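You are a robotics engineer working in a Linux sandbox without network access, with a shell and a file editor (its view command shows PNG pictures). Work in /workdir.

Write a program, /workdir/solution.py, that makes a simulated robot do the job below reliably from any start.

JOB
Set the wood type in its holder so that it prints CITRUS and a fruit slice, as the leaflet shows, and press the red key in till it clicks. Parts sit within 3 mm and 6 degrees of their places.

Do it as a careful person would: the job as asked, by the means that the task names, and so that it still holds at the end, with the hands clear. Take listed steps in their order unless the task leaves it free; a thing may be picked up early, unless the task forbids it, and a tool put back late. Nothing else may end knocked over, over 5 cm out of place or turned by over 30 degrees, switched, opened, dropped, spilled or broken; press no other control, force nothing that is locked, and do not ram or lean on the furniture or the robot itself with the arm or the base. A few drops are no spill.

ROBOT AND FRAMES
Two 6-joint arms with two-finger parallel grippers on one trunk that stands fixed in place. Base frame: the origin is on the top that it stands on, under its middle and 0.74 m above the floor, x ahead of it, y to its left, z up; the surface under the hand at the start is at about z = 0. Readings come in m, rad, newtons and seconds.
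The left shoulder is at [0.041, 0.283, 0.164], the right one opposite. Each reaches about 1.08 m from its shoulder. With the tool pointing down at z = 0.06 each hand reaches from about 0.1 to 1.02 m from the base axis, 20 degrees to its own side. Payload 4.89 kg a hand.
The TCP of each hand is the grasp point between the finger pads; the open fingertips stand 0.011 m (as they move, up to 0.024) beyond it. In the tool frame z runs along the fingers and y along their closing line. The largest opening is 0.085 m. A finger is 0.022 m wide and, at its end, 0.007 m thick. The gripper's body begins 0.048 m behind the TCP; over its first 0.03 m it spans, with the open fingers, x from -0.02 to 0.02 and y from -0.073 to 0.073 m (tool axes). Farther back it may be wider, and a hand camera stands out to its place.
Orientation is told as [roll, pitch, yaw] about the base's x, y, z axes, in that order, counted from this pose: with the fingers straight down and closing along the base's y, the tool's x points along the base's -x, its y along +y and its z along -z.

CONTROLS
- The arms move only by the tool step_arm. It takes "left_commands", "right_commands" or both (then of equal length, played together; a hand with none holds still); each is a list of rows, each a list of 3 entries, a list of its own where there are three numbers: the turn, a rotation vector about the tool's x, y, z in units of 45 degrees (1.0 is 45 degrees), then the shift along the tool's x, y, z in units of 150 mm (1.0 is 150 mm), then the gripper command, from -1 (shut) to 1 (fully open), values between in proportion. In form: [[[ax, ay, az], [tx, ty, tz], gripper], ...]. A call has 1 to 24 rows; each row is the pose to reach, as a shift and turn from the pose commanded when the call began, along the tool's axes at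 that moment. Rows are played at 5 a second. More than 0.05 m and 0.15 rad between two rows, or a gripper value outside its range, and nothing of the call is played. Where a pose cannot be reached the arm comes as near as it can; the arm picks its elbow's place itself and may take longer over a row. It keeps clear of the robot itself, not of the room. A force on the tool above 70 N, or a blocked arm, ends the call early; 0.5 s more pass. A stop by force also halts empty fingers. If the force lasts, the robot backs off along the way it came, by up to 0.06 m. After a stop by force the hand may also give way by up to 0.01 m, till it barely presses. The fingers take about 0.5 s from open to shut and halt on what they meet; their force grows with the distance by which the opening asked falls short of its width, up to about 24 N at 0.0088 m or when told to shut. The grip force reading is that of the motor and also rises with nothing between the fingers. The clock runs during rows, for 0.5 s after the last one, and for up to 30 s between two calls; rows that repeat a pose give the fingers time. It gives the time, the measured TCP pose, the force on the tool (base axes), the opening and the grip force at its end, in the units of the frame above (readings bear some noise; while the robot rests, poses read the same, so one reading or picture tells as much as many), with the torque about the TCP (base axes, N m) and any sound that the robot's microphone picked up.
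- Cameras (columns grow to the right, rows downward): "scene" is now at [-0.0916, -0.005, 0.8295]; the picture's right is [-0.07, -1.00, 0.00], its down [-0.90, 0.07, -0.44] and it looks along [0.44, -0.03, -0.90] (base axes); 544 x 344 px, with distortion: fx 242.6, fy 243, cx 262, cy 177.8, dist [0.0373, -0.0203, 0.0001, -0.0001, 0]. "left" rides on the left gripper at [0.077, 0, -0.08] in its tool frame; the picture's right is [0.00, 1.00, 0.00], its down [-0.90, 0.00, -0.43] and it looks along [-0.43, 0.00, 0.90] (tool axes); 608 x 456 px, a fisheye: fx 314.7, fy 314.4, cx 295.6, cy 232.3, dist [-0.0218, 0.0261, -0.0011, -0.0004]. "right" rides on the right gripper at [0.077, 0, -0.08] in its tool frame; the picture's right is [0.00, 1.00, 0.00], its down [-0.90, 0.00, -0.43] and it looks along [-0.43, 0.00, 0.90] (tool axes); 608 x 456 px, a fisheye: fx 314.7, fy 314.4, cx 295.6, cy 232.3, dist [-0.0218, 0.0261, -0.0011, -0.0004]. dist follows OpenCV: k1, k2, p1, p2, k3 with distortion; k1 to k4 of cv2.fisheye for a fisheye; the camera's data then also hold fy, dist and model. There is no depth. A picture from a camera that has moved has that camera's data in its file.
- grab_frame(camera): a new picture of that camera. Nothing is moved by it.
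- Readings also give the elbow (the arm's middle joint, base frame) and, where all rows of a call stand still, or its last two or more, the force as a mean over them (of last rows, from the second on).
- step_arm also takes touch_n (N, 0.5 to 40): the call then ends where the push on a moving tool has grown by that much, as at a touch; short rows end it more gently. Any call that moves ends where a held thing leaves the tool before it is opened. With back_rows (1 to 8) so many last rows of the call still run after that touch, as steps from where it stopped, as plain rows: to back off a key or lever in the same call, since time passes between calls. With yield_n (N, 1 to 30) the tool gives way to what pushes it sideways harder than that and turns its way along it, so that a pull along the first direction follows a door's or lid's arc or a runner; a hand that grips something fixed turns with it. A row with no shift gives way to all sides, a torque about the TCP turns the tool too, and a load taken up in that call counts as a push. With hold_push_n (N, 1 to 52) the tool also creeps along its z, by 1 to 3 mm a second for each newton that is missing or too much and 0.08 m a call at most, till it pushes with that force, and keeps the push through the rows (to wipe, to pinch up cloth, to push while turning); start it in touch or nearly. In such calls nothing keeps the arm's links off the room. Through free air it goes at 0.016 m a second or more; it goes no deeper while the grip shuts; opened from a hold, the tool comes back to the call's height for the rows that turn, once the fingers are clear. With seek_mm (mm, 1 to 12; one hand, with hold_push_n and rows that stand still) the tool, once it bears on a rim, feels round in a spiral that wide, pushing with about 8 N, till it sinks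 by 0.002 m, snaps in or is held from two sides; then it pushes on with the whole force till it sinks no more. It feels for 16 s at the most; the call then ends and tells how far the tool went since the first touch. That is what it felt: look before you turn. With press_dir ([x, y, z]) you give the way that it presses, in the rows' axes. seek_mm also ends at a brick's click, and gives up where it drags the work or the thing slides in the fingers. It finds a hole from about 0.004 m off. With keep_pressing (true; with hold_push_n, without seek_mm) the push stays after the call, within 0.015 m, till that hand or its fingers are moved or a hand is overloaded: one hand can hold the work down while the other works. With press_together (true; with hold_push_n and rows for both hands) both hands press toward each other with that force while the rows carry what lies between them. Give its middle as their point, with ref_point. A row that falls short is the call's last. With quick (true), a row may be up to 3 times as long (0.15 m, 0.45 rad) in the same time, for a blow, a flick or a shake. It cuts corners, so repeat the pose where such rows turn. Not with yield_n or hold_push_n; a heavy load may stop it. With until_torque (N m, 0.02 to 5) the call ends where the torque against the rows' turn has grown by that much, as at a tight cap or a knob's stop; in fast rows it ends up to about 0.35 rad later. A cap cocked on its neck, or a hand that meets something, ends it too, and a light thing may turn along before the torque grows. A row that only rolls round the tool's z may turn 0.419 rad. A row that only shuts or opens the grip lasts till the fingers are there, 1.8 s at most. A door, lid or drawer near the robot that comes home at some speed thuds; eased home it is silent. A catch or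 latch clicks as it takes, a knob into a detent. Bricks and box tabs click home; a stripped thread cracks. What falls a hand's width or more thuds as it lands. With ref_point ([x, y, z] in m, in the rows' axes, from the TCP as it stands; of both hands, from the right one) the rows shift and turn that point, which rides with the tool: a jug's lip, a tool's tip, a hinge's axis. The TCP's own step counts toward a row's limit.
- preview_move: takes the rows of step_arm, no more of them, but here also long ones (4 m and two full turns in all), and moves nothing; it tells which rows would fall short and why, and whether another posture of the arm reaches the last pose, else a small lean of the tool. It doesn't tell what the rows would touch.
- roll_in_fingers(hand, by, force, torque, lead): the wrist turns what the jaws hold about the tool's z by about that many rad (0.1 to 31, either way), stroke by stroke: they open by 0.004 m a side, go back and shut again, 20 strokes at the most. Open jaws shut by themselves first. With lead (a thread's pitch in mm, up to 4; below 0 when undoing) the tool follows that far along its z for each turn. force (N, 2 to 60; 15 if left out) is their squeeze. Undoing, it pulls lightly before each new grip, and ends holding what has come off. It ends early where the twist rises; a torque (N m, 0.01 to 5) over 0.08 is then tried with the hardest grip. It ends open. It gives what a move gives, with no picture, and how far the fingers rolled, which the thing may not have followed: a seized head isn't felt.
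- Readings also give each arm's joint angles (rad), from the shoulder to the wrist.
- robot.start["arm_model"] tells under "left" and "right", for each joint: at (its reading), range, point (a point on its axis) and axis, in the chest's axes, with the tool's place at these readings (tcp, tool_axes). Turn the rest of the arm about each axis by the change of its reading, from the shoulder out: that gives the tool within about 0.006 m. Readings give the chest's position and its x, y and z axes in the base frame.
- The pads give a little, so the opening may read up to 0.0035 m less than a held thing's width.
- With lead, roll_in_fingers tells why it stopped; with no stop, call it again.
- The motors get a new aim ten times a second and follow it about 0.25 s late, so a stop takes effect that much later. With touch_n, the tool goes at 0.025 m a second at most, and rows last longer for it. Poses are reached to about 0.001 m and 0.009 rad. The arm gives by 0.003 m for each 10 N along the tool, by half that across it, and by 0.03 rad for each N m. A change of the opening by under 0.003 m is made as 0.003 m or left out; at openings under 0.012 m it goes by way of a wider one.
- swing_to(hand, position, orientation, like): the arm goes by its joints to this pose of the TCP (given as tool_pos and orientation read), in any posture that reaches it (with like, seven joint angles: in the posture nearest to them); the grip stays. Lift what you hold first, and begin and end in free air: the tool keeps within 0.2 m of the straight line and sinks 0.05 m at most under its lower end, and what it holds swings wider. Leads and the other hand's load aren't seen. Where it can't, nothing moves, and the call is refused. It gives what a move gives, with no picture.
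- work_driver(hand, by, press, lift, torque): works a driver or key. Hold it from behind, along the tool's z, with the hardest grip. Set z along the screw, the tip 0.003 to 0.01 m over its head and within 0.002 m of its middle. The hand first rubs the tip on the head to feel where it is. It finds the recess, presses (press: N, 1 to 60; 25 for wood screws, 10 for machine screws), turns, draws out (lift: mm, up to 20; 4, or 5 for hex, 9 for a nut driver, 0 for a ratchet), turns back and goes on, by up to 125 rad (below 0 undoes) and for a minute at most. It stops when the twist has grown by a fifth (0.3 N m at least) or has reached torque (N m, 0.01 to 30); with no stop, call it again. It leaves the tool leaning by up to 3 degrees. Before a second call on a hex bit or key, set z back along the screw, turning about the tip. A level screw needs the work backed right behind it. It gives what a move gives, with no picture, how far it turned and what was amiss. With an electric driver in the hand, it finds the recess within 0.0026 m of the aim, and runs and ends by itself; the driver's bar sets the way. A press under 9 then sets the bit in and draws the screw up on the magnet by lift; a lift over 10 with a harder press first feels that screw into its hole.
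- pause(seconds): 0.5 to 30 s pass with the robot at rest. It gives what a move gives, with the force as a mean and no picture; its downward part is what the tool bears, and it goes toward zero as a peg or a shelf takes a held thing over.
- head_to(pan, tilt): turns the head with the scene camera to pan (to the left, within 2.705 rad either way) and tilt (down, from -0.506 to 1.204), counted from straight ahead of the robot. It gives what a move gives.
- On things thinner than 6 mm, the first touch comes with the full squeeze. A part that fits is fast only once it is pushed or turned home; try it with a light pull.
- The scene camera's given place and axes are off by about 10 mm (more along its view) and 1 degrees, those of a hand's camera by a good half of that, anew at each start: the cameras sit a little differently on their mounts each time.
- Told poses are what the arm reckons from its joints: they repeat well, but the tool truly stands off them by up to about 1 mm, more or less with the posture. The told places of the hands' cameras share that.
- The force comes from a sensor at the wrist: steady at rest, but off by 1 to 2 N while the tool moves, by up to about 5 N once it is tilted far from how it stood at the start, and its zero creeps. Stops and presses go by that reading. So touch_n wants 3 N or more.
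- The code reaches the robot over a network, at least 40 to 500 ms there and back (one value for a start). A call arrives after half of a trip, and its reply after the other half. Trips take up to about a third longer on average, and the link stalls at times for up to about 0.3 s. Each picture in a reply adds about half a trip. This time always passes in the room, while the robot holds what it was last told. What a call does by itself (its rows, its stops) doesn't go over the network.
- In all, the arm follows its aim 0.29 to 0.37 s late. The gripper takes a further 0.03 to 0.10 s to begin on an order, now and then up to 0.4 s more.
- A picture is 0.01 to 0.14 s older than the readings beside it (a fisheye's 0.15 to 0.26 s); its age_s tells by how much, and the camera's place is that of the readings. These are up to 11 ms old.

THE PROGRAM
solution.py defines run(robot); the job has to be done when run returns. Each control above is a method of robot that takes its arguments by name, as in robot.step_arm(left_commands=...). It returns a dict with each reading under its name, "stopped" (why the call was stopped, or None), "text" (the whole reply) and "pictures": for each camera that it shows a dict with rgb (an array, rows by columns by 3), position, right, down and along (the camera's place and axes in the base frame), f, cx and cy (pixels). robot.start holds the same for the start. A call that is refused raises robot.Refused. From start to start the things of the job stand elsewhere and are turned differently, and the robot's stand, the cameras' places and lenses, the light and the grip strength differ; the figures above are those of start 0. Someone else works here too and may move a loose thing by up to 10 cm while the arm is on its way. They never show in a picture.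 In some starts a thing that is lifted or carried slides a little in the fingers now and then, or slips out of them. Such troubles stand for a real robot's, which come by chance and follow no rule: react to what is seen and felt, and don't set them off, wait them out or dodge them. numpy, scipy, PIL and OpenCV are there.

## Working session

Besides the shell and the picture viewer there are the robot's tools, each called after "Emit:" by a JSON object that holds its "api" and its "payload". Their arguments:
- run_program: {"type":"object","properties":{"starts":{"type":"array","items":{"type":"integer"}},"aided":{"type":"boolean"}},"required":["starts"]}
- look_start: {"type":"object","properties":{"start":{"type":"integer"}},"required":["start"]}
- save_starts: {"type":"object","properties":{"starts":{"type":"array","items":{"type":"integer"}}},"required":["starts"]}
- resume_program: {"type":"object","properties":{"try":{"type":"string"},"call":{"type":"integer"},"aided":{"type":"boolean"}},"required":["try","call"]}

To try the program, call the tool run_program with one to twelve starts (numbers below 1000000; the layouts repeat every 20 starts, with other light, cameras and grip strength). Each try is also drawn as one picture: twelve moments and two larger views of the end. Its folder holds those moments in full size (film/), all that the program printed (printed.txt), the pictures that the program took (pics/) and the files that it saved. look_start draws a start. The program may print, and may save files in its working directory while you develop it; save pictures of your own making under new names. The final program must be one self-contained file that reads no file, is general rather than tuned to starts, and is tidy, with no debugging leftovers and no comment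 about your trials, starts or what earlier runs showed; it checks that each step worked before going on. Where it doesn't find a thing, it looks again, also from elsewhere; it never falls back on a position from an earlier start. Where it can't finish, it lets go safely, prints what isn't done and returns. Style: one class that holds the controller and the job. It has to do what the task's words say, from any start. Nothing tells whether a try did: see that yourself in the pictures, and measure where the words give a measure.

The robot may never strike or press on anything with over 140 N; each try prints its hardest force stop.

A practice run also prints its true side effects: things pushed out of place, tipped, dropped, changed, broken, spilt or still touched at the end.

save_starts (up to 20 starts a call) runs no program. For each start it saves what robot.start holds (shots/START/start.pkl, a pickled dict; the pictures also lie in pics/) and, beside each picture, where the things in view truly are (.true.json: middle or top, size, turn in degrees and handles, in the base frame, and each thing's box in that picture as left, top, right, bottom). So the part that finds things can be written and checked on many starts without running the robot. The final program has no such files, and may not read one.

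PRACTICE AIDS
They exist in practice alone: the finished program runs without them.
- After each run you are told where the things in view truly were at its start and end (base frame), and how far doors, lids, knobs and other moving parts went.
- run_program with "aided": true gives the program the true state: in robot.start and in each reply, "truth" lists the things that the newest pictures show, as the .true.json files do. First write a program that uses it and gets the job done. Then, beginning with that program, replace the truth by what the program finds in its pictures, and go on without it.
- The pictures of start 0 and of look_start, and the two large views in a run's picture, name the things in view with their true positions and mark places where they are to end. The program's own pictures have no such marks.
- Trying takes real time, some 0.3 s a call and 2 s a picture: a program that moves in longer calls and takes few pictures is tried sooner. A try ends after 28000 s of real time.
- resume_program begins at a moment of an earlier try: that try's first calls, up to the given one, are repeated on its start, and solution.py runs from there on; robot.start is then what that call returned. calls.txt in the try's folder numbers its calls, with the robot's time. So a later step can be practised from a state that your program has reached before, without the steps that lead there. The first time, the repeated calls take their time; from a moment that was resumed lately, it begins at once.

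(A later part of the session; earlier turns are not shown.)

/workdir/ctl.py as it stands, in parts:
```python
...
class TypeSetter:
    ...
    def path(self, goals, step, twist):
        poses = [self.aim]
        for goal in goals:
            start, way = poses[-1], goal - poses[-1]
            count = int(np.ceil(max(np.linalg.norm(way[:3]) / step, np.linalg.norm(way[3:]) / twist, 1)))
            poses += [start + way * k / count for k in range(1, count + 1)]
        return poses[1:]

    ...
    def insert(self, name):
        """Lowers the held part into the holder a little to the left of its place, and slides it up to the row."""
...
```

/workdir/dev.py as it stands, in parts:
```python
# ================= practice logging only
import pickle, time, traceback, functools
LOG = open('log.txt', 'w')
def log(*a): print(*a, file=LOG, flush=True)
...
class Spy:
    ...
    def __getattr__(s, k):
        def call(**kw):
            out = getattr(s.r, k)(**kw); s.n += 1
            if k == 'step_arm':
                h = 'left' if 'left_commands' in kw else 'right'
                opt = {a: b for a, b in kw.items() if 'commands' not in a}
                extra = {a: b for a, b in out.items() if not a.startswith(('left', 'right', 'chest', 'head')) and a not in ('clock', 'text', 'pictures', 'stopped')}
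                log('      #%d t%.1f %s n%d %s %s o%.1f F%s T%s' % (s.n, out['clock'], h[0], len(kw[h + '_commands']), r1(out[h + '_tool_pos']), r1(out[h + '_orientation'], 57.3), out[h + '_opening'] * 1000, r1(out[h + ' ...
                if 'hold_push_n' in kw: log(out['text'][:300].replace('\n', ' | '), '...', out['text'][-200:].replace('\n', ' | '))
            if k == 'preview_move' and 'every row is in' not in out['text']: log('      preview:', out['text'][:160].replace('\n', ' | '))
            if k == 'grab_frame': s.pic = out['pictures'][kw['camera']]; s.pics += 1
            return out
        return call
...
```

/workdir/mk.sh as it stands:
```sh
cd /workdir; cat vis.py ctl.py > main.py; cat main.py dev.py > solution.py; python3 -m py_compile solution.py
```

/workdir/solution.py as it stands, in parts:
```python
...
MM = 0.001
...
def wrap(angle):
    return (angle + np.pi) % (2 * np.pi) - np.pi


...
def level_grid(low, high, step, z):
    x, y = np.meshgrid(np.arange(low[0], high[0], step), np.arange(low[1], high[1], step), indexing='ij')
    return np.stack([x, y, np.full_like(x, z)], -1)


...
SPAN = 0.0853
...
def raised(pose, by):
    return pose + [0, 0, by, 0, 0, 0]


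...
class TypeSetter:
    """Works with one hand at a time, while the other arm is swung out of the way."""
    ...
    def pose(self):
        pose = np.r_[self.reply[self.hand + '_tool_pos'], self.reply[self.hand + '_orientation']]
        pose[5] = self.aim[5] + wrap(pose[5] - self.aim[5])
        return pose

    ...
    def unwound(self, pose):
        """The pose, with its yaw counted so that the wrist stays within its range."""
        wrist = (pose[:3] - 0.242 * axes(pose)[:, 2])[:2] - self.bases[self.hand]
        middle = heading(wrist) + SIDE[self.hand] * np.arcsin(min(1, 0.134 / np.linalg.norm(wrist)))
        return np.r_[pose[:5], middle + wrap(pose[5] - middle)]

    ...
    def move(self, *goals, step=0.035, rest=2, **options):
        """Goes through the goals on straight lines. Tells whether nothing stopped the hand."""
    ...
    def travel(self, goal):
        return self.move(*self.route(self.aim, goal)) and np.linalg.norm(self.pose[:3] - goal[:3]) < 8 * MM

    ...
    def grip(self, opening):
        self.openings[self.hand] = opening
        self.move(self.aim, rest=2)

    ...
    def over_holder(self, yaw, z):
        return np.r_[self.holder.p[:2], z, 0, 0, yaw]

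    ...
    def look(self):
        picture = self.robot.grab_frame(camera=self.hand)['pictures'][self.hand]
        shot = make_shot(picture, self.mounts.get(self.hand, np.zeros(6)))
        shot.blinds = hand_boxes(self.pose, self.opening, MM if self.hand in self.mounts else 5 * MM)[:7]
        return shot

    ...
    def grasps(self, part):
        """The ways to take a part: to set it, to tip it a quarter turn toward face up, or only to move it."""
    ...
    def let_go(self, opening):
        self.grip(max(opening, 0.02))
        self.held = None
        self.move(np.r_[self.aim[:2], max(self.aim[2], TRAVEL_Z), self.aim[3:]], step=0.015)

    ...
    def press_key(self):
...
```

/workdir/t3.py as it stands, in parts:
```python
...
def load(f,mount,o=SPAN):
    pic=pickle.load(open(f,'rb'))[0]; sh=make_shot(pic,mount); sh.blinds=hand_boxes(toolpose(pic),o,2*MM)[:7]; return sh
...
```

View /workdir/runs/010_start0/film.png

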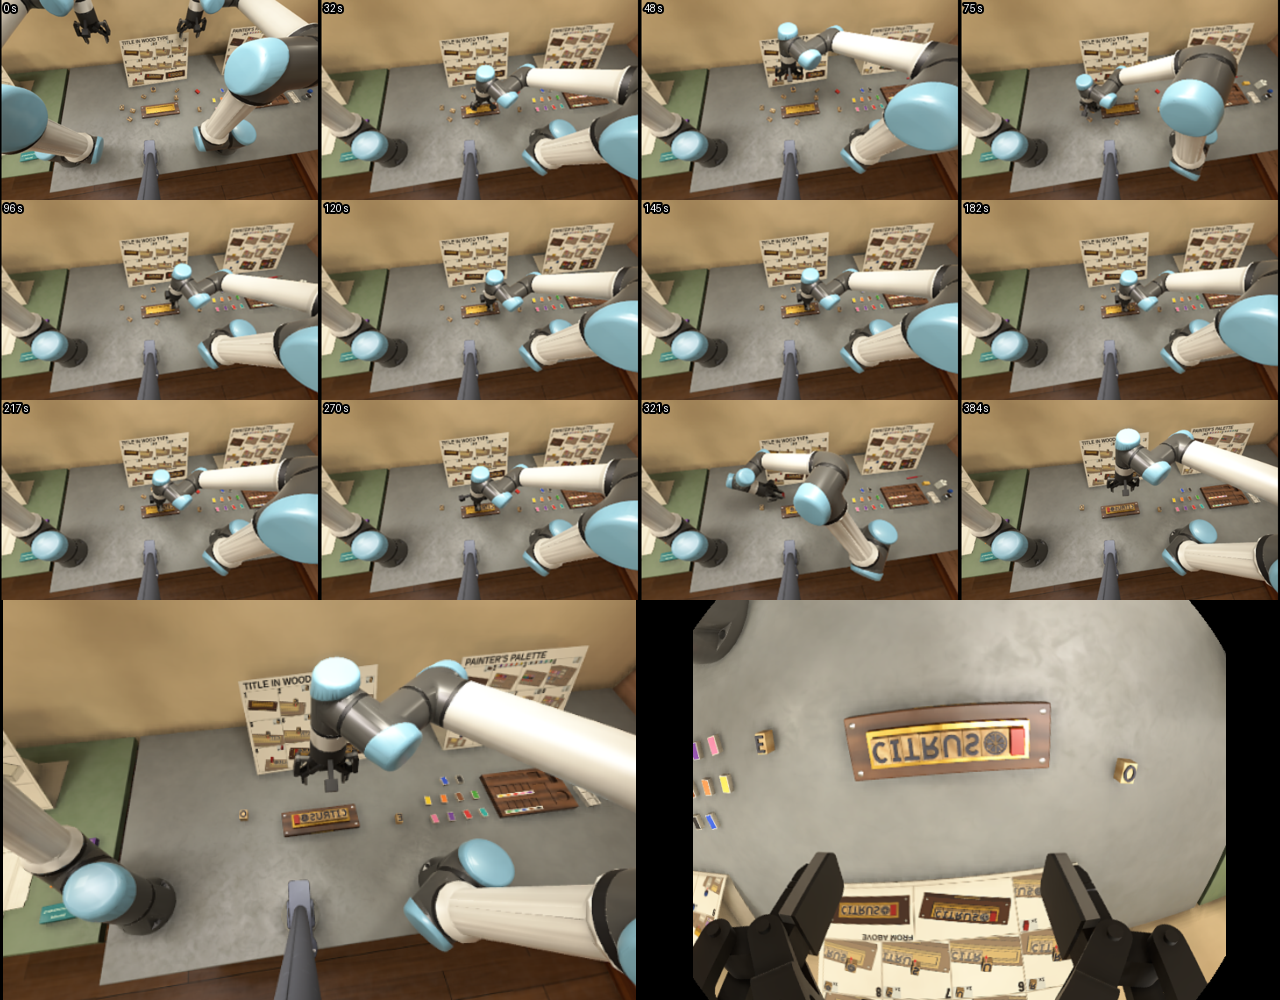

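```bash
cd /workdir; grep -n "" runs/010_start0/log.txt | sed -n 126,275p | grep -v "look shot\|< note\|sight_holder" | grep "touch_n': 4\|line_up\|check_hold\|set_part [A-Za-z]*$" | cut -c1-150; echo; grep -n "" runs/010_start0/log.txt | sed -n 276,354p | grep -v "look shot" | cut -c1-330; grep -m1 "changed by as much" runs/010_start0/log.txt; grep find_holder runs/010_start0/log.txt
```

```text
126:      #92 t148.7 r n8 [282.1, -110.4, 57.1] [0.2, 0.8, 94.0] o29.9 F[0.5, -0.4, 0.3] T[0.07, 0.04, 0.02] {'touch_n': 4}  
134:> set_part R
145:< check_hold True R@[1.1, 0.3, 25.1]/[-180.0, 1.0, -0.0] cpu0.1
150:< check_hold True R@[1.3, 0.2, 25.1]/[-179.9, 1.4, -0.1] cpu0.1
154:< check_hold False R@[1.3, 0.2, 25.1]/[-179.9, 1.4, -0.1] cpu0.1
156:< line_up None rel [-3.03, 0.23, 12.85][0.2, 0.0, 0.2] cpu0.0
157:      #111 t175.0 r n8 [281.0, -92.3, 65.3] [0.0, -1.4, 94.4] o29.9 F[-0.5, 0.0, 0.3] T[0.02, -0.02, 0.02] {'touch_n': 4} stopped in row 4 (right 
159:< line_up None rel [-2.93, 0.22, 12.75][0.2, 0.0, 0.2] cpu0.0
160:      #113 t179.1 r n8 [281.2, -91.8, 57.9] [-0.1, -1.3, 94.4] o29.9 F[0.4, 0.4, 0.7] T[-0.05, 0.08, 0.04] {'touch_n': 4}  
168:> set_part U
179:< check_hold True U@[1.3, 0.2, 24.8]/[180.0, 0.3, -0.1] cpu0.1
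184:< check_hold True U@[1.4, 0.4, 24.5]/[-180.0, -0.2, -0.1] cpu0.1
188:< check_hold False U@[1.4, 0.4, 24.5]/[-180.0, -0.2, -0.1] cpu0.1
190:< line_up None rel [-2.43, 0.01, 13.08][0.0, -0.1, -0.1] cpu0.0
191:      #132 t204.6 r n8 [279.7, -68.7, 65.4] [0.0, 0.2, 94.0] o29.9 F[-0.1, 0.1, 0.6] T[0.02, 0.01, 0.03] {'touch_n': 4} stopped in row 4 (right ha
193:< line_up None rel [-2.67, 0.14, 13.07][0.0, 0.0, 0.3] cpu0.0
194:      #134 t207.8 r n8 [279.7, -68.7, 65.6] [0.0, 0.2, 94.5] o29.9 F[0.5, 0.1, 0.3] T[-0.02, 0.06, 0.03] {'touch_n': 4} stopped in row 4 (right ha
197:< line_up None rel [-2.94, 0.54, 13.07][0.0, 0.0, -0.2] cpu0.0
198:      #137 t212.2 r n8 [280.3, -68.4, 65.8] [0.0, 0.2, 94.0] o29.9 F[0.0, -0.4, 0.4] T[0.07, 0.06, 0.04] {'touch_n': 4} stopped in row 4 (right ha
201:< line_up None rel [-3.01, -0.44, 13.27][0.0, 0.0, 0.3] cpu0.0
202:      #140 t216.7 r n8 [279.4, -68.4, 64.9] [0.0, 0.2, 94.5] o29.9 F[0.3, -0.1, 0.2] T[0.03, 0.09, 0.02] {'touch_n': 4} stopped in row 4 (right ha
205:< line_up None rel [-3.12, 0.76, 12.87][0.0, 0.0, -0.2] cpu0.0
206:      #143 t221.1 r n8 [280.3, -68.5, 66.0] [0.0, 0.2, 94.0] o29.9 F[0.0, 0.1, 1.0] T[0.01, 0.04, 0.02] {'touch_n': 4} stopped in row 4 (right han
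210:< line_up None rel [-2.64, -1.08, 12.77][0.0, -0.0, -0.1] cpu0.0
211:      #147 t227.9 r n8 [279.1, -68.7, 57.0] [0.0, 0.2, 94.0] o29.9 F[0.2, 0.1, 0.5] T[0.0, 0.03, 0.03] {'touch_n': 4}  
219:> set_part S
230:< check_hold True S@[-4.1, 0.2, 25.1]/[180.0, -1.8, -180.0] cpu0.0
236:< check_hold True S@[-3.7, -0.0, 24.3]/[180.0, 2.3, 180.0] cpu0.0
240:< check_hold True S@[-3.0, -0.1, 23.6]/[179.9, 1.3, 179.8] cpu0.0
243:< line_up None rel [-3.07, 0.08, 12.68][-0.1, 1.1, 0.1] cpu0.0
244:      #168 t263.4 r n8 [277.4, -47.9, 56.2] [0.0, 2.4, -85.7] o29.9 F[0.3, 0.1, 1.2] T[-0.03, 0.03, 0.04] {'touch_n': 4} stopped in row 8 (right h
252:> set_part slice
263:< check_hold True slice@[0.2, 0.4, 24.6]/[179.9, 0.8, 179.9] cpu0.1
268:< check_hold True slice@[0.4, -0.1, 24.4]/[179.9, 1.1, 179.8] cpu0.0
272:< check_hold True slice@[-0.2, -0.2, 24.7]/[179.8, 1.8, 179.7] cpu0.1
274:< line_up None rel [-2.18, 0.06, 12.81][-0.3, -0.6, 0.1] cpu0.0
275:      #187 t293.6 r n8 [276.2, -26.7, 57.8] [-0.1, 1.2, -85.9] o29.9 F[0.0, -0.2, 0.4] T[0.03, 0.0, 0.04] {'touch_n': 4}  

276:      #188 t295.4 r n4 [276.3, -28.5, 57.5] [0.0, 1.2, -85.9] o29.9 F[0.9, 0.2, 0.1] T[0.01, -0.02, 0.02] {'touch_n': 6}  
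277:      #189 t296.8 r n5 [276.2, -28.7, 56.7] [-0.1, 1.2, -85.9] o29.9 F[0.1, 0.1, 0.8] T[0.01, 0.01, 0.03] {'touch_n': 3} stopped in row 3 (right hand): the force on the tool changed by as much as was asked; the commanded pose now lies on the row's line, as far along as the tool got {'stopped in row 3 (right hand)': "the forc
278:      #190 t298.6 r n3 [276.2, -28.7, 56.7] [-0.1, 1.2, -85.9] o40.1 F[0.0, 0.0, 0.5] T[0.01, 0.0, 0.03]   
279:      #191 t300.5 r n5 [276.1, -28.9, 87.9] [-0.1, 1.2, -85.9] o40.1 F[0.1, -0.5, 0.1] T[0.07, 0.0, 0.03]   
280:< insert True  cpu0.3
282:< set_part None  cpu0.8
283:> set_part key
284:< plan tip key@[402.1, -346.4, 8.0]/[-126.8, 90.0, 0.0] pose [393.1, -334.3, 28.1] [0.0, -35.0, -53.0] open 44  cpu0.1
285:      #195 t305.1 r n12 [394.0, -333.6, 88.3] [0.1, -35.0, -53.3] o43.9 F[2.0, -0.3, 1.9] T[0.2, 0.35, -0.07]   
287:< note [key@[401.5, -346.3, 8.0]/[-126.7, 90.0, 0.0] sc0.98 su0.84]  cpu0.2
288:> pick_up tip key@[401.5, -346.3, 8.0]/[-126.7, 90.0, 0.0] pose [392.6, -334.2, 28.1] [0.0, -35.0, -53.0] open 44
289:      #197 t307.6 r n4 [393.2, -334.2, 46.0] [0.1, -35.0, -53.4] o43.9 F[2.1, 0.0, 2.1] T[0.17, 0.36, -0.08]   
290:      #198 t309.5 r n5 [393.2, -333.9, 28.2] [0.1, -35.0, -53.4] o43.9 F[2.1, -0.2, 2.0] T[0.21, 0.37, -0.07] {'touch_n': 5}  
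291:      #199 t311.3 r n3 [393.1, -333.9, 28.4] [0.1, -35.1, -53.4] o29.9 F[2.3, 0.1, 2.7] T[0.18, 0.36, -0.08]   
292:      #200 t313.4 r n6 [393.0, -334.1, 88.4] [0.1, -35.0, -53.4] o29.9 F[2.1, -0.2, 1.2] T[0.17, 0.32, -0.1]   
294:< check_hold True key@[-3.0, -0.0, 28.1]/[-179.6, -55.9, -0.5] cpu0.0
295:< pick_up True  cpu0.1
296:> put_down tip key@[401.5, -346.3, 8.0]/[-126.7, 90.0, 0.0] pose [392.6, -334.2, 28.1] [0.0, -35.0, -53.0] open 44
297:      #202 t319.8 r n24 [360.5, 27.0, 87.3] [0.1, 52.6, 84.3] o29.9 F[0.8, -0.8, -0.3] T[0.15, 0.07, -0.06]   
298:      #203 t321.5 r n3 [359.2, 42.2, 87.0] [0.3, 56.1, 90.2] o29.9 F[0.9, -0.8, 0.4] T[0.25, 0.07, -0.05]   
300:< check_hold True key@[-2.7, -0.0, 28.0]/[-179.6, -55.7, -0.6] cpu0.0
301:      #205 t323.8 r n4 [359.1, 41.7, 35.2] [0.3, 55.6, 90.1] o29.9 F[0.9, -0.6, 0.7] T[0.25, 0.07, -0.04]   
302:      #206 t326.3 r n8 [359.8, 41.6, 25.1] [0.3, 55.7, 90.1] o29.9 F[1.4, -0.6, 0.7] T[0.22, 0.11, -0.09] {'touch_n': 3}  
303:      #207 t328.1 r n3 [359.9, 41.6, 25.1] [0.3, 55.7, 90.1] o43.9 F[1.4, -0.5, 0.5] T[0.21, 0.11, -0.1]   
304:      #208 t330.4 r n7 [359.6, 41.6, 87.5] [0.3, 55.7, 90.1] o43.9 F[1.0, -0.5, -0.4] T[0.1, 0.07, -0.08]   
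305:< put_down None  cpu0.1
306:< plan set key@[360.0, 20.0, 10.0]/[0.0, 0.0, -90.0] pose [360.0, 25.0, 35.1] [0.0, 0.0, 90.0] open 44  cpu0.1
307:      #211 t334.3 r n11 [360.0, 25.0, 87.8] [0.1, 0.3, 89.8] o43.9 F[0.4, 0.1, 0.1] T[-0.01, 0.07, 0.02]   
309:< note [key@[359.4, 21.4, 10.0]/[0.0, 0.0, 90.2] sc0.98 su0.99]  cpu0.2
310:> pick_up set key@[359.4, 21.4, 10.0]/[0.0, 0.0, -89.8] pose [359.3, 26.4, 35.1] [0.0, 0.0, 90.0] open 44
311:      #213 t336.7 r n4 [359.4, 26.4, 47.1] [0.1, -0.2, 90.3] o43.9 F[0.2, -0.2, 0.3] T[0.03, 0.04, 0.04]   
312:      #214 t338.5 r n4 [359.3, 26.9, 34.8] [0.1, -0.2, 90.3] o43.9 F[0.4, 0.0, 0.3] T[0.0, 0.06, 0.03] {'touch_n': 5}  
313:      #215 t340.2 r n3 [359.3, 26.8, 34.8] [-0.2, -0.2, 90.3] o29.9 F[0.0, 0.2, 0.4] T[-0.02, 0.02, 0.03]   
314:      #216 t342.4 r n6 [359.3, 26.5, 88.3] [-0.2, -0.2, 90.3] o29.9 F[0.3, -0.4, -0.5] T[0.06, 0.04, -0.01]   
316:< check_hold True key@[4.1, 0.1, 25.9]/[179.8, 1.5, 0.1] cpu0.0
317:< pick_up True  cpu0.1
318:> insert key
319:      #218 t344.9 r n5 [274.3, -1.4, 87.7] [0.0, -1.3, 94.3] o29.9 F[0.5, 0.0, -0.3] T[0.02, 0.08, 0.01]   
321:< check_hold True key@[4.4, 0.0, 25.3]/[179.9, 2.7, -0.0] cpu0.0
322:< sight_holder True holder@[280.3, -78.9, 0.0]/[0.0, 0.0, -85.7] su0.98 cpu0.0
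323:      #220 t347.2 r n4 [274.1, -1.3, 69.4] [-0.1, -2.6, 94.3] o29.9 F[0.4, -0.2, 0.7] T[0.05, 0.08, 0.03]   
325:< check_hold True key@[5.1, 0.3, 24.6]/[179.9, 2.6, -0.1] cpu0.0
326:< sight_holder True holder@[280.1, -78.2, 0.0]/[0.0, 0.0, -85.6] su0.91 cpu0.0
327:      #222 t349.1 r n2 [274.6, -0.3, 68.4] [-0.1, -2.6, 94.3] o29.9 F[0.2, -0.4, 0.7] T[0.06, 0.03, 0.01]   
328:< line_up None rel [-0.51, 0.2, 12.83][-0.0, 0.0, 0.0] cpu0.0
329:      #223 t351.6 r n8 [274.2, -0.3, 57.2] [-0.1, -2.6, 94.3] o29.9 F[0.1, -0.2, 0.4] T[0.03, 0.01, 0.03] {'touch_n': 4}  
330:      #224 t353.0 r n4 [274.3, -0.2, 56.2] [-0.1, -2.6, 94.3] o29.9 F[-0.1, -0.2, 1.2] T[0.01, 0.01, 0.03] {'touch_n': 3} stopped in row 3 (right hand): the force on the tool changed by as much as was asked; the commanded pose now lies on the row's line, as far along as the tool got {'stopped in row 3 (right hand)': "the for
331:      #225 t354.8 r n3 [274.3, -0.2, 56.1] [-0.1, -2.6, 94.3] o40.1 F[0.1, -0.1, 0.6] T[0.01, 0.03, 0.02]   
332:      #226 t356.7 r n5 [274.0, -0.2, 87.6] [-0.1, -2.6, 94.3] o40.1 F[0.2, -0.2, 0.0] T[0.03, 0.05, -0.01]   
333:< insert True  cpu0.2
335:< set_part None  cpu1.3
336:> press_key
337:      #228 t359.0 r n3 [274.0, -0.2, 87.4] [-0.1, -2.6, 94.3] o0.0 F[0.2, -0.1, -0.1] T[0.02, 0.03, 0.01]   
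338:      #229 t360.5 r n3 [274.4, 1.0, 72.1] [-0.1, 0.0, 94.3] o0.0 F[0.2, -0.3, 0.3] T[0.06, 0.02, 0.05]   
339:      #230 t362.5 r n8 [274.2, 1.2, 65.1] [-0.1, 0.0, 94.3] o0.0 F[1.7, 1.1, 3.5] T[-0.21, 0.17, 0.04] {'touch_n': 4} stopped in row 6 (right hand): the force on the tool changed by as much as was asked; the commanded pose now lies on the row's line, as far along as the tool got {'stopped in row 6 (right hand)': "the force o
340:      #231 t364.9 r n7 [273.5, 0.5, 65.0] [-0.1, 0.0, 94.3] o0.0 F[-1.7, -2.3, 12.0] T[-0.08, 0.1, -0.01] {'hold_push_n': 10}  
341:clock: 364.9 | left_tool_pos: [-0.1956, 0.779, 0.3999] | left_orientation: [-0.005, 0.002, 2.5] | left_wrist_force: [0.1, 0.1, -0.3] | left_mean force: [0.5, -0.03, -0.09] | left_wrist_torque: [-0.01, 0.03, -0.01] | left_opening: 0.0853 | left_grasp_force: 0.1 | left_joint angles: [-2.503, -0.161, 0.0, 1.581, 1.419 ... t joi
342:      #232 t367.2 r n7 [273.5, 0.5, 64.9] [-0.1, 0.1, 94.3] o0.0 F[-3.3, -4.2, 19.7] T[-0.09, 0.13, 0.0] {'hold_push_n': 20}  
343:clock: 367.2 | left_tool_pos: [-0.1956, 0.779, 0.3999] | left_orientation: [-0.005, 0.002, 2.5] | left_wrist_force: [0.4, -0.1, 0.0] | left_mean force: [0.45, -0.05, -0.08] | left_wrist_torque: [0.01, 0.07, -0.01] | left_opening: 0.0853 | left_grasp_force: 0.1 | left_joint angles: [-2.503, -0.161, 0.0, 1.581, 1.419 ... t joi
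344:      #233 t369.6 r n7 [273.5, 0.6, 64.9] [-0.1, 0.2, 94.2] o0.0 F[-5.4, -6.5, 30.5] T[-0.18, 0.17, -0.02] {'hold_push_n': 30}  
345:clock: 369.6 | left_tool_pos: [-0.1957, 0.779, 0.3999] | left_orientation: [-0.005, 0.002, 2.5] | left_wrist_force: [0.6, 0.1, -0.1] | left_mean force: [0.46, -0.03, -0.07] | left_wrist_torque: [-0.03, 0.1, -0.01] | left_opening: 0.0853 | left_grasp_force: 0.1 | left_joint angles: [-2.503, -0.161, 0.0, 1.581, 1.419 ... t joi
346:      #234 t371.9 r n7 [273.5, 0.6, 64.8] [-0.1, 0.2, 94.2] o0.0 F[-6.7, -8.1, 38.8] T[-0.27, 0.24, -0.05] {'hold_push_n': 40}  
347:clock: 371.9 | left_tool_pos: [-0.1957, 0.779, 0.3999] | left_orientation: [-0.005, 0.002, 2.5] | left_wrist_force: [0.3, -0.2, -0.4] | left_mean force: [0.46, -0.05, -0.1] | left_wrist_torque: [0.02, 0.07, 0.0] | left_opening: 0.0853 | left_grasp_force: 0.0 | left_joint angles: [-2.503, -0.161, 0.0, 1.581, 1.419,  ... t joi
348:      #235 t374.2 r n7 [273.5, 0.7, 64.8] [-0.2, 0.3, 94.1] o0.0 F[-8.9, -10.0, 49.6] T[-0.37, 0.24, -0.08] {'hold_push_n': 50}  
349:clock: 374.2 | left_tool_pos: [-0.1957, 0.779, 0.3999] | left_orientation: [-0.005, 0.002, 2.5] | left_wrist_force: [0.4, -0.2, 0.0] | left_mean force: [0.44, -0.04, -0.11] | left_wrist_torque: [0.03, 0.06, -0.01] | left_opening: 0.0853 | left_grasp_force: 0.1 | left_joint angles: [-2.503, -0.161, 0.0, 1.581, 1.419 ... t joi
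350:      #236 t376.0 r n4 [273.6, 0.6, 69.6] [-0.1, 0.0, 94.3] o0.0 F[0.1, -0.3, 0.2] T[0.05, 0.02, 0.01]   
351:< press_key None  cpu0.0
352:      #237 t380.4 r n17 [280.2, -78.3, 99.5] [0.0, -0.1, 0.0] o85.3 F[0.2, 0.2, 0.0] T[0.0, 0.03, 0.05]   
354:      #239 t383.4 r n8 [280.4, -78.4, 250.4] [0.0, -0.1, 0.1] o85.3 F[0.1, -0.3, 0.0] T[0.04, 0.02, 0.01]   
      #52 t92.4 r n4 [284.8, -148.1, 56.1] [-0.1, -1.4, 94.3] o29.9 F[0.5, 0.5, 0.5] T[-0.05, 0.08, 0.02] {'touch_n': 3} stopped in row 3 (right hand): the force on the tool changed by as much as was asked; the commanded pose now lies on the row's line, as far along as the tool got {'stopped in row 3 (right hand)': "the force on the tool changed by as much as was asked; the commanded pose now lies on the row's line, as far along as the tool got"}
< find_holder None holder@[279.8, -78.4, 0.0]/[0.0, 0.0, -85.7] su0.98[4.4, 2.7, 8.0, -12.1, -3.7, -2.3] cpu1.8
```

```bash
cd /workdir; grep -ci "click" runs/010_start0/log.txt; grep -io ".\{60\}\(click\|sound\|heard\).\{60\}" runs/010_start0/log.txt | head; sed -n 341p runs/010_start0/log.txt | cut -c300-; sed -n 349p runs/010_start0/log.txt | cut -c300-; grep "sight_holder" runs/010_start0/log.txt | cut -c20-80 | paste - - ; python3 - <<'E'
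import pickle,cv2,numpy as np,sys
sys.path.insert(0,'/workdir')
ims=[]
for n in ('070','130','166','221','227','238'):
    import glob,os
    f='runs/010_start0/s%s.pkl'%n
    if not os.path.exists(f): print('no',n); continue
    ims.append(pickle.load(open(f,'rb'))[0]['rgb'])
print([os.path.basename(f)[1:4] for f in sorted(glob.glob('runs/010_start0/s*.pkl'))])
while len(ims)<6: ims.append(ims[0]*0)
cv2.imwrite('v/a.png',np.vstack([np.hstack(ims[:3]),np.hstack(ims[3:])])[...,::-1])
E
```

```text
0
0.0, 1.581, 1.419 ... t joints allow a turn about the tool's z of: [3.84, -2.094] | chest position: [-0.0001, 0.0, 0.164] | chest axes: [[1.0, 0.0, 0.0001], [0.0, 1.0, 0.0], [-0.0001, 0.0, 1.0]] | head pan, tilt: [-0.073, 1.117]
0.0, 1.581, 1.419 ... t joints allow a turn about the tool's z of: [3.84, -2.094] | chest position: [-0.0002, 0.0, 0.164] | chest axes: [[1.0, 0.0, 0.0004], [0.0, 1.0, 0.0], [-0.0004, 0.0, 1.0]] | head pan, tilt: [-0.073, 1.117]
 holder@[279.3, -78.0, 0.0]/[0.0, 0.0, -85.7] su0.99 cpu0.0	 holder@[279.4, -78.2, 0.0]/[0.0, 0.0, -85.7] su0.93 cpu0.0
 holder@[279.4, -78.3, 0.0]/[0.0, 0.0, -85.7] su0.95 cpu0.0	 holder@[279.6, -78.1, 0.0]/[0.0, 0.0, -85.7] su0.91 cpu0.0
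 holder@[279.6, -78.2, 0.0]/[0.0, 0.0, -85.7] su0.97 cpu0.0	 holder@[279.6, -78.1, 0.0]/[0.0, 0.0, -85.7] su0.89 cpu0.0
 holder@[279.8, -78.4, 0.0]/[0.0, 0.0, -85.7] su0.98 cpu0.0	 holder@[279.7, -78.3, 0.0]/[0.0, 0.0, -85.7] su0.92 cpu0.0
 holder@[279.7, -78.3, 0.0]/[0.0, 0.0, -85.7] su0.98 cpu0.0	 holder@[279.8, -78.2, 0.0]/[0.0, 0.0, -85.7] su0.93 cpu0.0
 holder@[280.1, -78.7, 0.0]/[0.0, 0.0, -85.7] su1.00 cpu0.0	 holder@[280.2, -79.1, 0.0]/[0.0, 0.0, -85.6] su0.96 cpu0.0
 holder@[280.2, -78.8, 0.0]/[0.0, 0.0, -85.7] su1.00 cpu0.0	 holder@[280.2, -78.9, 0.0]/[0.0, 0.0, -85.7] su0.95 cpu0.0
 holder@[280.3, -78.9, 0.0]/[0.0, 0.0, -85.7] su0.98 cpu0.0	 holder@[280.1, -78.2, 0.0]/[0.0, 0.0, -85.6] su0.91 cpu0.0
no 130
['006', '008', '010', '012', '014', '016', '019', '022', '025', '028', '031', '034', '039', '044', '046', '048', '055', '061', '066', '068', '070', '076', '080', '085', '087', '089', '097', '101', '106', '108', '110', '118', '122', '127', '129', '131', '152', '156', '161', '164', '166', '173', '177', '182', '184', '186', '192', '196', '201', '204', '212', '217', '219', '221', '227', '238']
```

View /workdir/v/a.png

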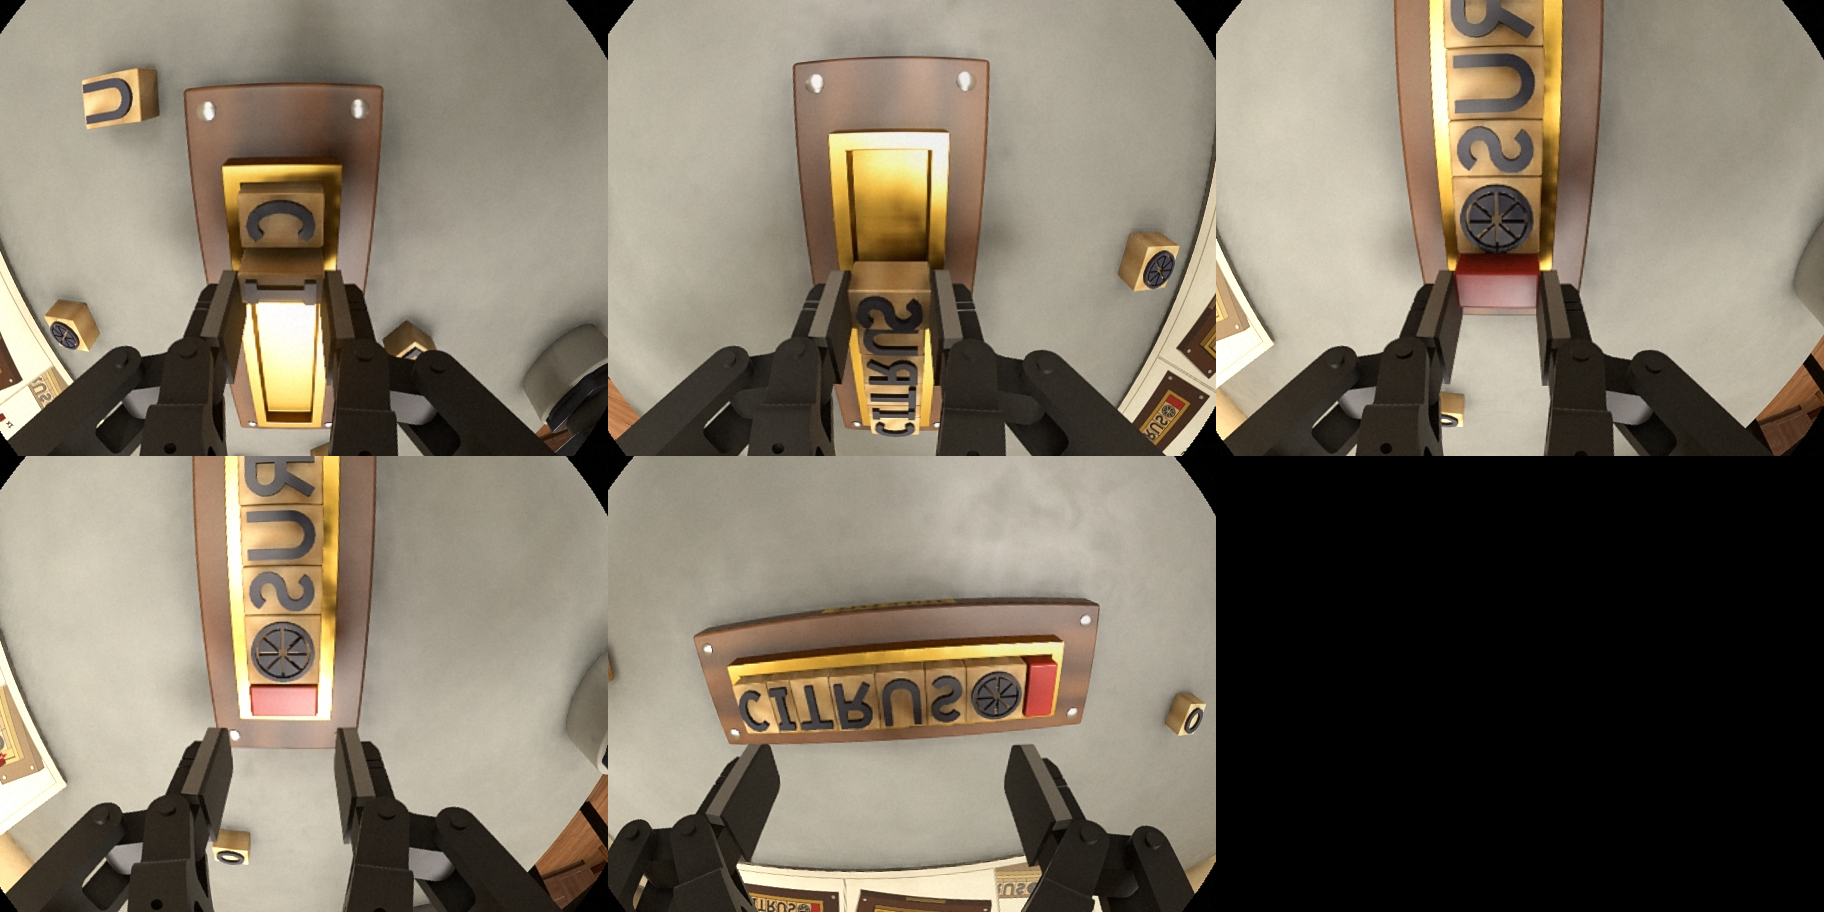

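```bash
cd /workdir; python3 - <<'E'
s=open('dev.py').read()
s=s.replace("import pickle, time, traceback, functools","import pickle, time, traceback, warnings\nwarnings.simplefilter('ignore')")
s=s.replace("""                extra = {a: b for a, b in out.items() if not a.startswith(('left', 'right', 'chest', 'head')) and a not in ('clock', 'text', 'pictures', 'stopped')}
""","""                extra = [l[:200] for l in out['text'].split('\\n') if not l.startswith(('left_', 'right_', 'chest', 'head', 'clock', 'stopped in'))]
""")
s=s.replace("out['stopped'] or '', extra or '')","(out['stopped'] or '')[:95].replace('the force on the tool changed by as much as was asked', 'TOUCH').split('; the com')[0], extra or '')")
s=s.replace("""                if 'hold_push_n' in kw: log(out['text'][:300].replace('\\n', ' | '), '...', out['text'][-200:].replace('\\n', ' | '))
""","")
s+='''def resumed(robot, path):
    job = TypeSetter.__new__(TypeSetter)
    vars(job).update(pickle.load(open(path, 'rb'))[1])
    job.robot = Spy(robot); job.floor = level_grid((-0.1, -0.65), (0.7, 0.65), 5 * MM, 0)
    return job
'''
open('dev.py','w').write(s)
E
sh mk.sh; sed -n 215,220p runs/010_start0/calls.txt; cat >> solution.py <<'E'
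def run(robot):
    job=resumed(robot,'/workdir/runs/010_start0/s217.pkl')
    job.insert('key'); log(job.reply['text'])
    job.look()
    job.press_key()
    job.openings[job.hand]=SPAN
    job.travel(job.over_holder(0,0.12))
    job.look()
E
```

```text
215 340.2 s step_arm
216 342.4 s step_arm
217 342.7 s grab_frame
218 344.9 s step_arm
219 345.2 s grab_frame
220 347.2 s step_arm
```

Emit:
{"api": "resume_program", "payload": {"try": "010_start0", "call": 217}}

```text
start 0: the program ran to its end; ended at 387 s after 25 calls; force stops 0; side effects: none; picture: runs/011_start0/film.png
truly, at the start (base frame, m): letter c block middle [0.287, 0.096, 0.012], turned 159.0 degrees; letter i block middle [0.42, -0.209, 0.012], turned 40.0 degrees; letter t block middle [0.231, 0.115, 0.012], turned -38.0 degrees; letter r block middle [0.199, -0.053, 0.012], turned -125.0 degrees; letter u block middle [0.362, -0.194, 0.012], turned -86.0 degrees; letter s block middle [0.386, 0.022, 0.012], turned 147.0 degrees; fruit slice block middle [0.436, -0.045, 0.012], turned 94.0 degrees; locking key middle [0.402, -0.346, 0.008], turned 130.0 degrees; leaflet middle [0.59, -0.075, 0.133], turned -84.0 degrees; letter o block middle [0.313, 0.164, 0.012], turned -91.0 degrees; blue whole pan middle [0.398, -0.516, 0.006], turned -79.0 degrees; yellow whole pan middle [0.326, -0.439, 0.006], turned -94.0 degrees; letter e block middle [0.267, -0.33, 0.012], turned -93.0 degrees
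truly, at the end (base frame, m): letter c block middle [0.285, -0.151, 0.033], turned -86.0 degrees; letter i block middle [0.284, -0.134, 0.033], turned 94.0 degrees; letter t block middle [0.283, -0.118, 0.033], turned -86.0 degrees; letter r block middle [0.282, -0.097, 0.033], turned -86.0 degrees; letter u block middle [0.28, -0.074, 0.033], turned -86.0 degrees; letter s block middle [0.278, -0.053, 0.033], turned -86.0 degrees; fruit slice block middle [0.276, -0.029, 0.033], turned 4.0 degrees; locking key middle [0.275, -0.004, 0.031], turned 94.0 degrees; letter o block middle [0.313, 0.164, 0.012], turned -91.0 degrees; letter e block middle [0.267, -0.33, 0.012], turned -93.0 degrees; leaflet middle [0.59, -0.075, 0.133], turned -84.0 degrees; yellow whole pan middle [0.326, -0.439, 0.006], turned -94.0 degrees; pink whole pan middle [0.26, -0.444, 0.006], turned -83.0 degrees; orange whole pan middle [0.33, -0.493, 0.006], turned -94.0 degrees; purple whole pan middle [0.264, -0.498, 0.006], turned -91.0 degrees
truly, parts that move: white card box left front ear turns from 90 (shut) to 0 (open) degrees: -0 at the start, -0 to -0 on the way, -0 at the end; white card box front wall turns from 90 (shut) to 0 (open) degrees: -0 at the start, -0 to -0 on the way, -0 at the end; white card box left side turns from 90 (shut) to 0 (open) degrees: 0 at the start, 0 to 0 on the way, 0 at the end; white card box wall top turns from 90 (shut) to 0 (open) degrees: -0 at the start, -0 to -0 on the way, -0 at the end; white card box inner wall turns from 90 (shut) to 0 (open) degrees: -0 at the start, -0 to -0 on the way, -0 at the end; white card box right front ear turns from 90 (shut) to 0 (open) degrees: -0 at the start, -0 to -0 on the way, -0 at the end
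```

```bash
cd /workdir; ls runs/011_start0 | head -30; cut -c1-330 runs/011_start0/log.txt | grep -v "^left_\|^chest\|^head"; ls runs/011_start0/pics | head; python3 -c "
import json,glob
fs=sorted(glob.glob('/workdir/runs/011_start0/pics/*.true.json')); print(fs[-3:])
if fs:
  for t in json.load(open(fs[-1]))['things']: print(t)
"
```

```text
calls.txt
film
film.png
log.txt
pics
printed.txt
s002.pkl
s004.pkl
s014.pkl
s025.pkl
solution.py
> insert key
      #1 t344.8 r n5 [273.8, 0.9, 88.0] [0.0, -0.1, 94.3] o29.9 F[0.5, 0.1, 0.1] T[0.03, 0.06, 0.02]   ["right joints allow a turn about the tool's z of: [3.84, -2.094]"]
< look shot s002 cpu0.0
< check_hold True key@[4.3, 0.1, 25.6]/[179.9, 2.1, 0.0] cpu0.0
< sight_holder True holder@[280.2, -78.9, 0.0]/[0.0, 0.0, -85.7] su0.98 cpu0.0
      #3 t347.1 r n4 [273.8, -1.0, 69.6] [-0.3, -2.1, 94.2] o29.9 F[0.4, -0.2, 0.4] T[0.04, 0.07, 0.04]   ["right joints allow a turn about the tool's z of: [3.84, -2.094]"]
< look shot s004 cpu0.0
< check_hold True key@[5.0, 0.0, 24.6]/[179.9, 2.4, -0.1] cpu0.0
< sight_holder True holder@[280.4, -78.3, 0.0]/[0.0, 0.0, -85.7] su0.91 cpu0.0
      #5 t349.0 r n2 [274.8, -0.0, 68.6] [-0.3, -2.0, 94.2] o29.9 F[0.3, -0.1, 0.6] T[0.02, 0.03, 0.03]   ["right joints allow a turn about the tool's z of: [3.84, -2.094]"]
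      #6 t350.4 r n2 [274.8, -0.0, 68.7] [-0.3, -2.1, 94.2] o29.9 F[0.1, -0.1, 0.5] T[0.02, 0.02, 0.03]   ["right joints allow a turn about the tool's z of: [3.84, -2.094]"]
      #7 t351.7 r n2 [274.8, -0.0, 68.7] [-0.3, -2.1, 94.2] o29.9 F[0.2, -0.1, 0.6] T[0.02, 0.03, 0.03]   ["right joints allow a turn about the tool's z of: [3.84, -2.094]"]
      #8 t353.0 r n2 [274.8, -0.0, 68.7] [-0.3, -2.1, 94.2] o29.9 F[0.2, -0.2, 0.4] T[0.04, 0.03, 0.04]   ["right joints allow a turn about the tool's z of: [3.84, -2.094]"]
      #9 t354.4 r n2 [273.6, -0.1, 68.4] [-0.3, -2.1, 94.2] o29.9 F[0.3, -0.3, 0.7] T[0.03, 0.03, 0.04]   ["right joints allow a turn about the tool's z of: [3.84, -2.094]"]
< line_up None rel [-0.8, -0.77, 12.79][0.2, -0.3, -0.1] cpu0.0
      #10 t356.9 r n8 [274.1, -1.0, 57.3] [-0.3, -2.0, 94.2] o29.9 F[0.5, 0.0, 0.5] T[-0.01, 0.03, 0.02] {'touch_n': 4}  ["right joints allow a turn about the tool's z of: [3.84, -2.094]"]
      #11 t358.4 r n5 [274.1, -0.7, 56.2] [-0.3, -2.0, 94.2] o29.9 F[0.2, 0.2, 1.2] T[0.0, 0.01, 0.03] {'touch_n': 3} stopped in row 3 (right hand): TOUCH ["right joints allow a turn about the tool's z of: [3.84, -2.094]"]
      #12 t360.2 r n3 [274.2, -0.7, 56.1] [-0.3, -2.1, 94.7] o40.1 F[0.3, -0.1, 0.7] T[0.03, 0.05, 0.03]   ["right joints allow a turn about the tool's z of: [3.84, -2.094]"]
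      #13 t362.1 r n5 [274.1, -0.8, 87.9] [-0.3, -2.1, 94.7] o40.1 F[0.3, 0.0, 0.1] T[0.01, 0.06, 0.02]   ["right joints allow a turn about the tool's z of: [3.84, -2.094]"]
< insert True  cpu0.3
clock: 362.1
right_tool_pos: [0.2741, -0.0008, 0.0879]
right_orientation: [-0.005, -0.037, 1.653]
right_wrist_force: [0.3, 0.0, 0.1]
right_mean force: [0.12, -0.23, 0.31]
right_wrist_torque: [0.01, 0.06, 0.02]
right_opening: 0.0401
right_grasp_force: 0.1
right_joint angles: [0.798, 0.115, 0.0, 2.178, 2.32, 1.548, -0.855]
right_elbow: [0.0889, -0.3801, 0.5859]
right joints allow a turn about the tool's z of: [3.84, -2.094]
< look shot s014 cpu0.0
> press_key
      #15 t364.4 r n3 [274.1, -0.8, 87.8] [-0.3, -2.1, 94.7] o0.0 F[0.1, -0.2, 0.3] T[0.04, 0.03, 0.01]   ["right joints allow a turn about the tool's z of: [3.84, -2.094]"]
      #16 t365.9 r n3 [274.5, 0.5, 71.2] [0.0, 0.0, 94.7] o0.0 F[0.2, -0.2, 0.6] T[0.05, 0.01, 0.04]   ["right joints allow a turn about the tool's z of: [3.84, -2.094]"]
      #17 t367.8 r n7 [273.7, 0.4, 65.3] [0.0, 0.1, 94.7] o0.0 F[0.2, -0.2, 0.5] T[0.05, 0.02, 0.04] {'touch_n': 4} stopped in row 5 (right hand): TOUCH ["right joints allow a turn about the tool's z of: [3.84, -2.094]"]
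      #18 t370.2 r n7 [273.6, 0.5, 65.1] [0.0, 0.1, 94.7] o0.0 F[-1.3, -2.2, 8.8] T[0.01, 0.1, 0.02] {'hold_push_n': 10}  ["right joints allow a turn about the tool's z of: [3.84, -2.094]"]
      #19 t372.6 r n7 [273.6, 0.5, 65.0] [0.0, 0.2, 94.7] o0.0 F[-3.4, -4.3, 19.3] T[-0.11, 0.11, 0.03] {'hold_push_n': 20}  ["right joints allow a turn about the tool's z of: [3.84, -2.094]"]
      #20 t374.9 r n7 [273.6, 0.6, 65.0] [0.0, 0.2, 94.7] o0.0 F[-5.5, -6.2, 30.1] T[-0.22, 0.16, 0.03] {'hold_push_n': 30}  ["right joints allow a turn about the tool's z of: [3.84, -2.094]"]
      #21 t377.3 r n7 [273.7, 0.6, 64.9] [-0.1, 0.3, 94.7] o0.0 F[-7.5, -8.5, 40.8] T[-0.31, 0.21, 0.01] {'hold_push_n': 40}  ["right joints allow a turn about the tool's z of: [3.84, -2.094]"]
      #22 t379.6 r n7 [273.7, 0.7, 64.9] [-0.1, 0.4, 94.7] o0.0 F[-9.5, -10.5, 51.0] T[-0.37, 0.24, -0.01] {'hold_push_n': 50}  ["right joints allow a turn about the tool's z of: [3.84, -2.094]"]
      #23 t381.4 r n4 [274.3, -0.1, 69.5] [0.0, 0.0, 94.7] o0.0 F[0.0, -0.5, 0.3] T[0.09, 0.01, 0.02]   ["right joints allow a turn about the tool's z of: [3.84, -2.094]"]
< press_key None  cpu0.0
      #24 t385.9 r n18 [280.0, -77.8, 120.0] [0.0, 0.4, -0.2] o85.3 F[0.5, -0.2, 0.3] T[0.04, 0.07, 0.01]   ["right joints allow a turn about the tool's z of: [2.269, -3.665]"]
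< look shot s025 cpu0.0
254_right.json
254_right.png
256_right.json
256_right.png
258_right.json
258_right.png
269_right.json
269_right.png
281_right.json
281_right.png
[]
```

View /workdir/runs/011_start0/film.png

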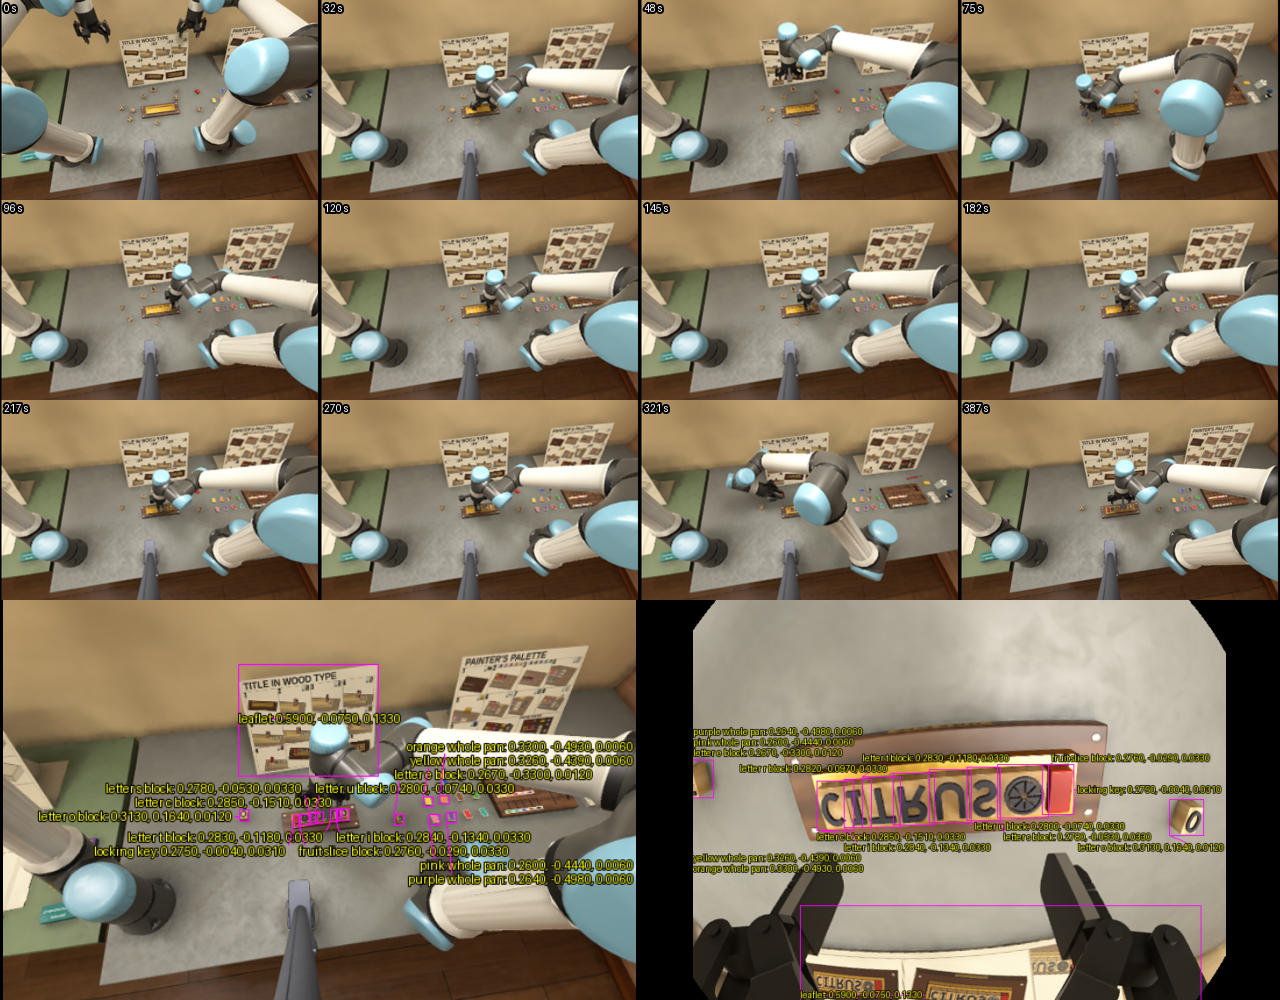

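```bash
cd /workdir; sed -i "s/'chest', 'head', 'clock', 'stopped in'))/'chest', 'head p', 'clock', 'stopped in', 'right joints', 'left joints'))/" dev.py; sh mk.sh; cat >> solution.py <<'E'
def run(robot):
    job=resumed(robot,'/workdir/runs/010_start0/s238.pkl')
    def truth():
        out=robot.grab_frame(camera='right')
        for t in out.get('truth',[]):
            if 'key' in t['name']: log(t)
    truth()
    key=job.placed['key']
    g=[g for g in job.grasps(key) if g.use=='set' and abs(wrap(g.pose[5]-1.6))<0.3][0]
    g.pose=job.unwound(g.pose); g.pose[4]=0
    job.openings['right']=0.044
    job.travel(raised(g.pose,0.02)); job.move(raised(g.pose,0.001),step=0.005,touch_n=4)
    job.grip(0)
    for k in range(3):
        job.move(raised(job.aim,0.002),step=0.002)
    truth()
    job.move(raised(job.aim,-0.006),step=0.002,touch_n=3)
    job.let_go(0.044)
    job.openings['right']=SPAN
    for k,(x,y,z,p) in enumerate(((0.44,0.08,0.06,-0.55),(0.44,-0.03,0.06,-0.55),(0.44,-0.17,0.06,-0.55))):
        job.travel(np.array([x,y,z,0,p,0.1])); job.look()
    job.travel(job.over_holder(0,0.12)); job.look()
E
```

```text
(no output)
```

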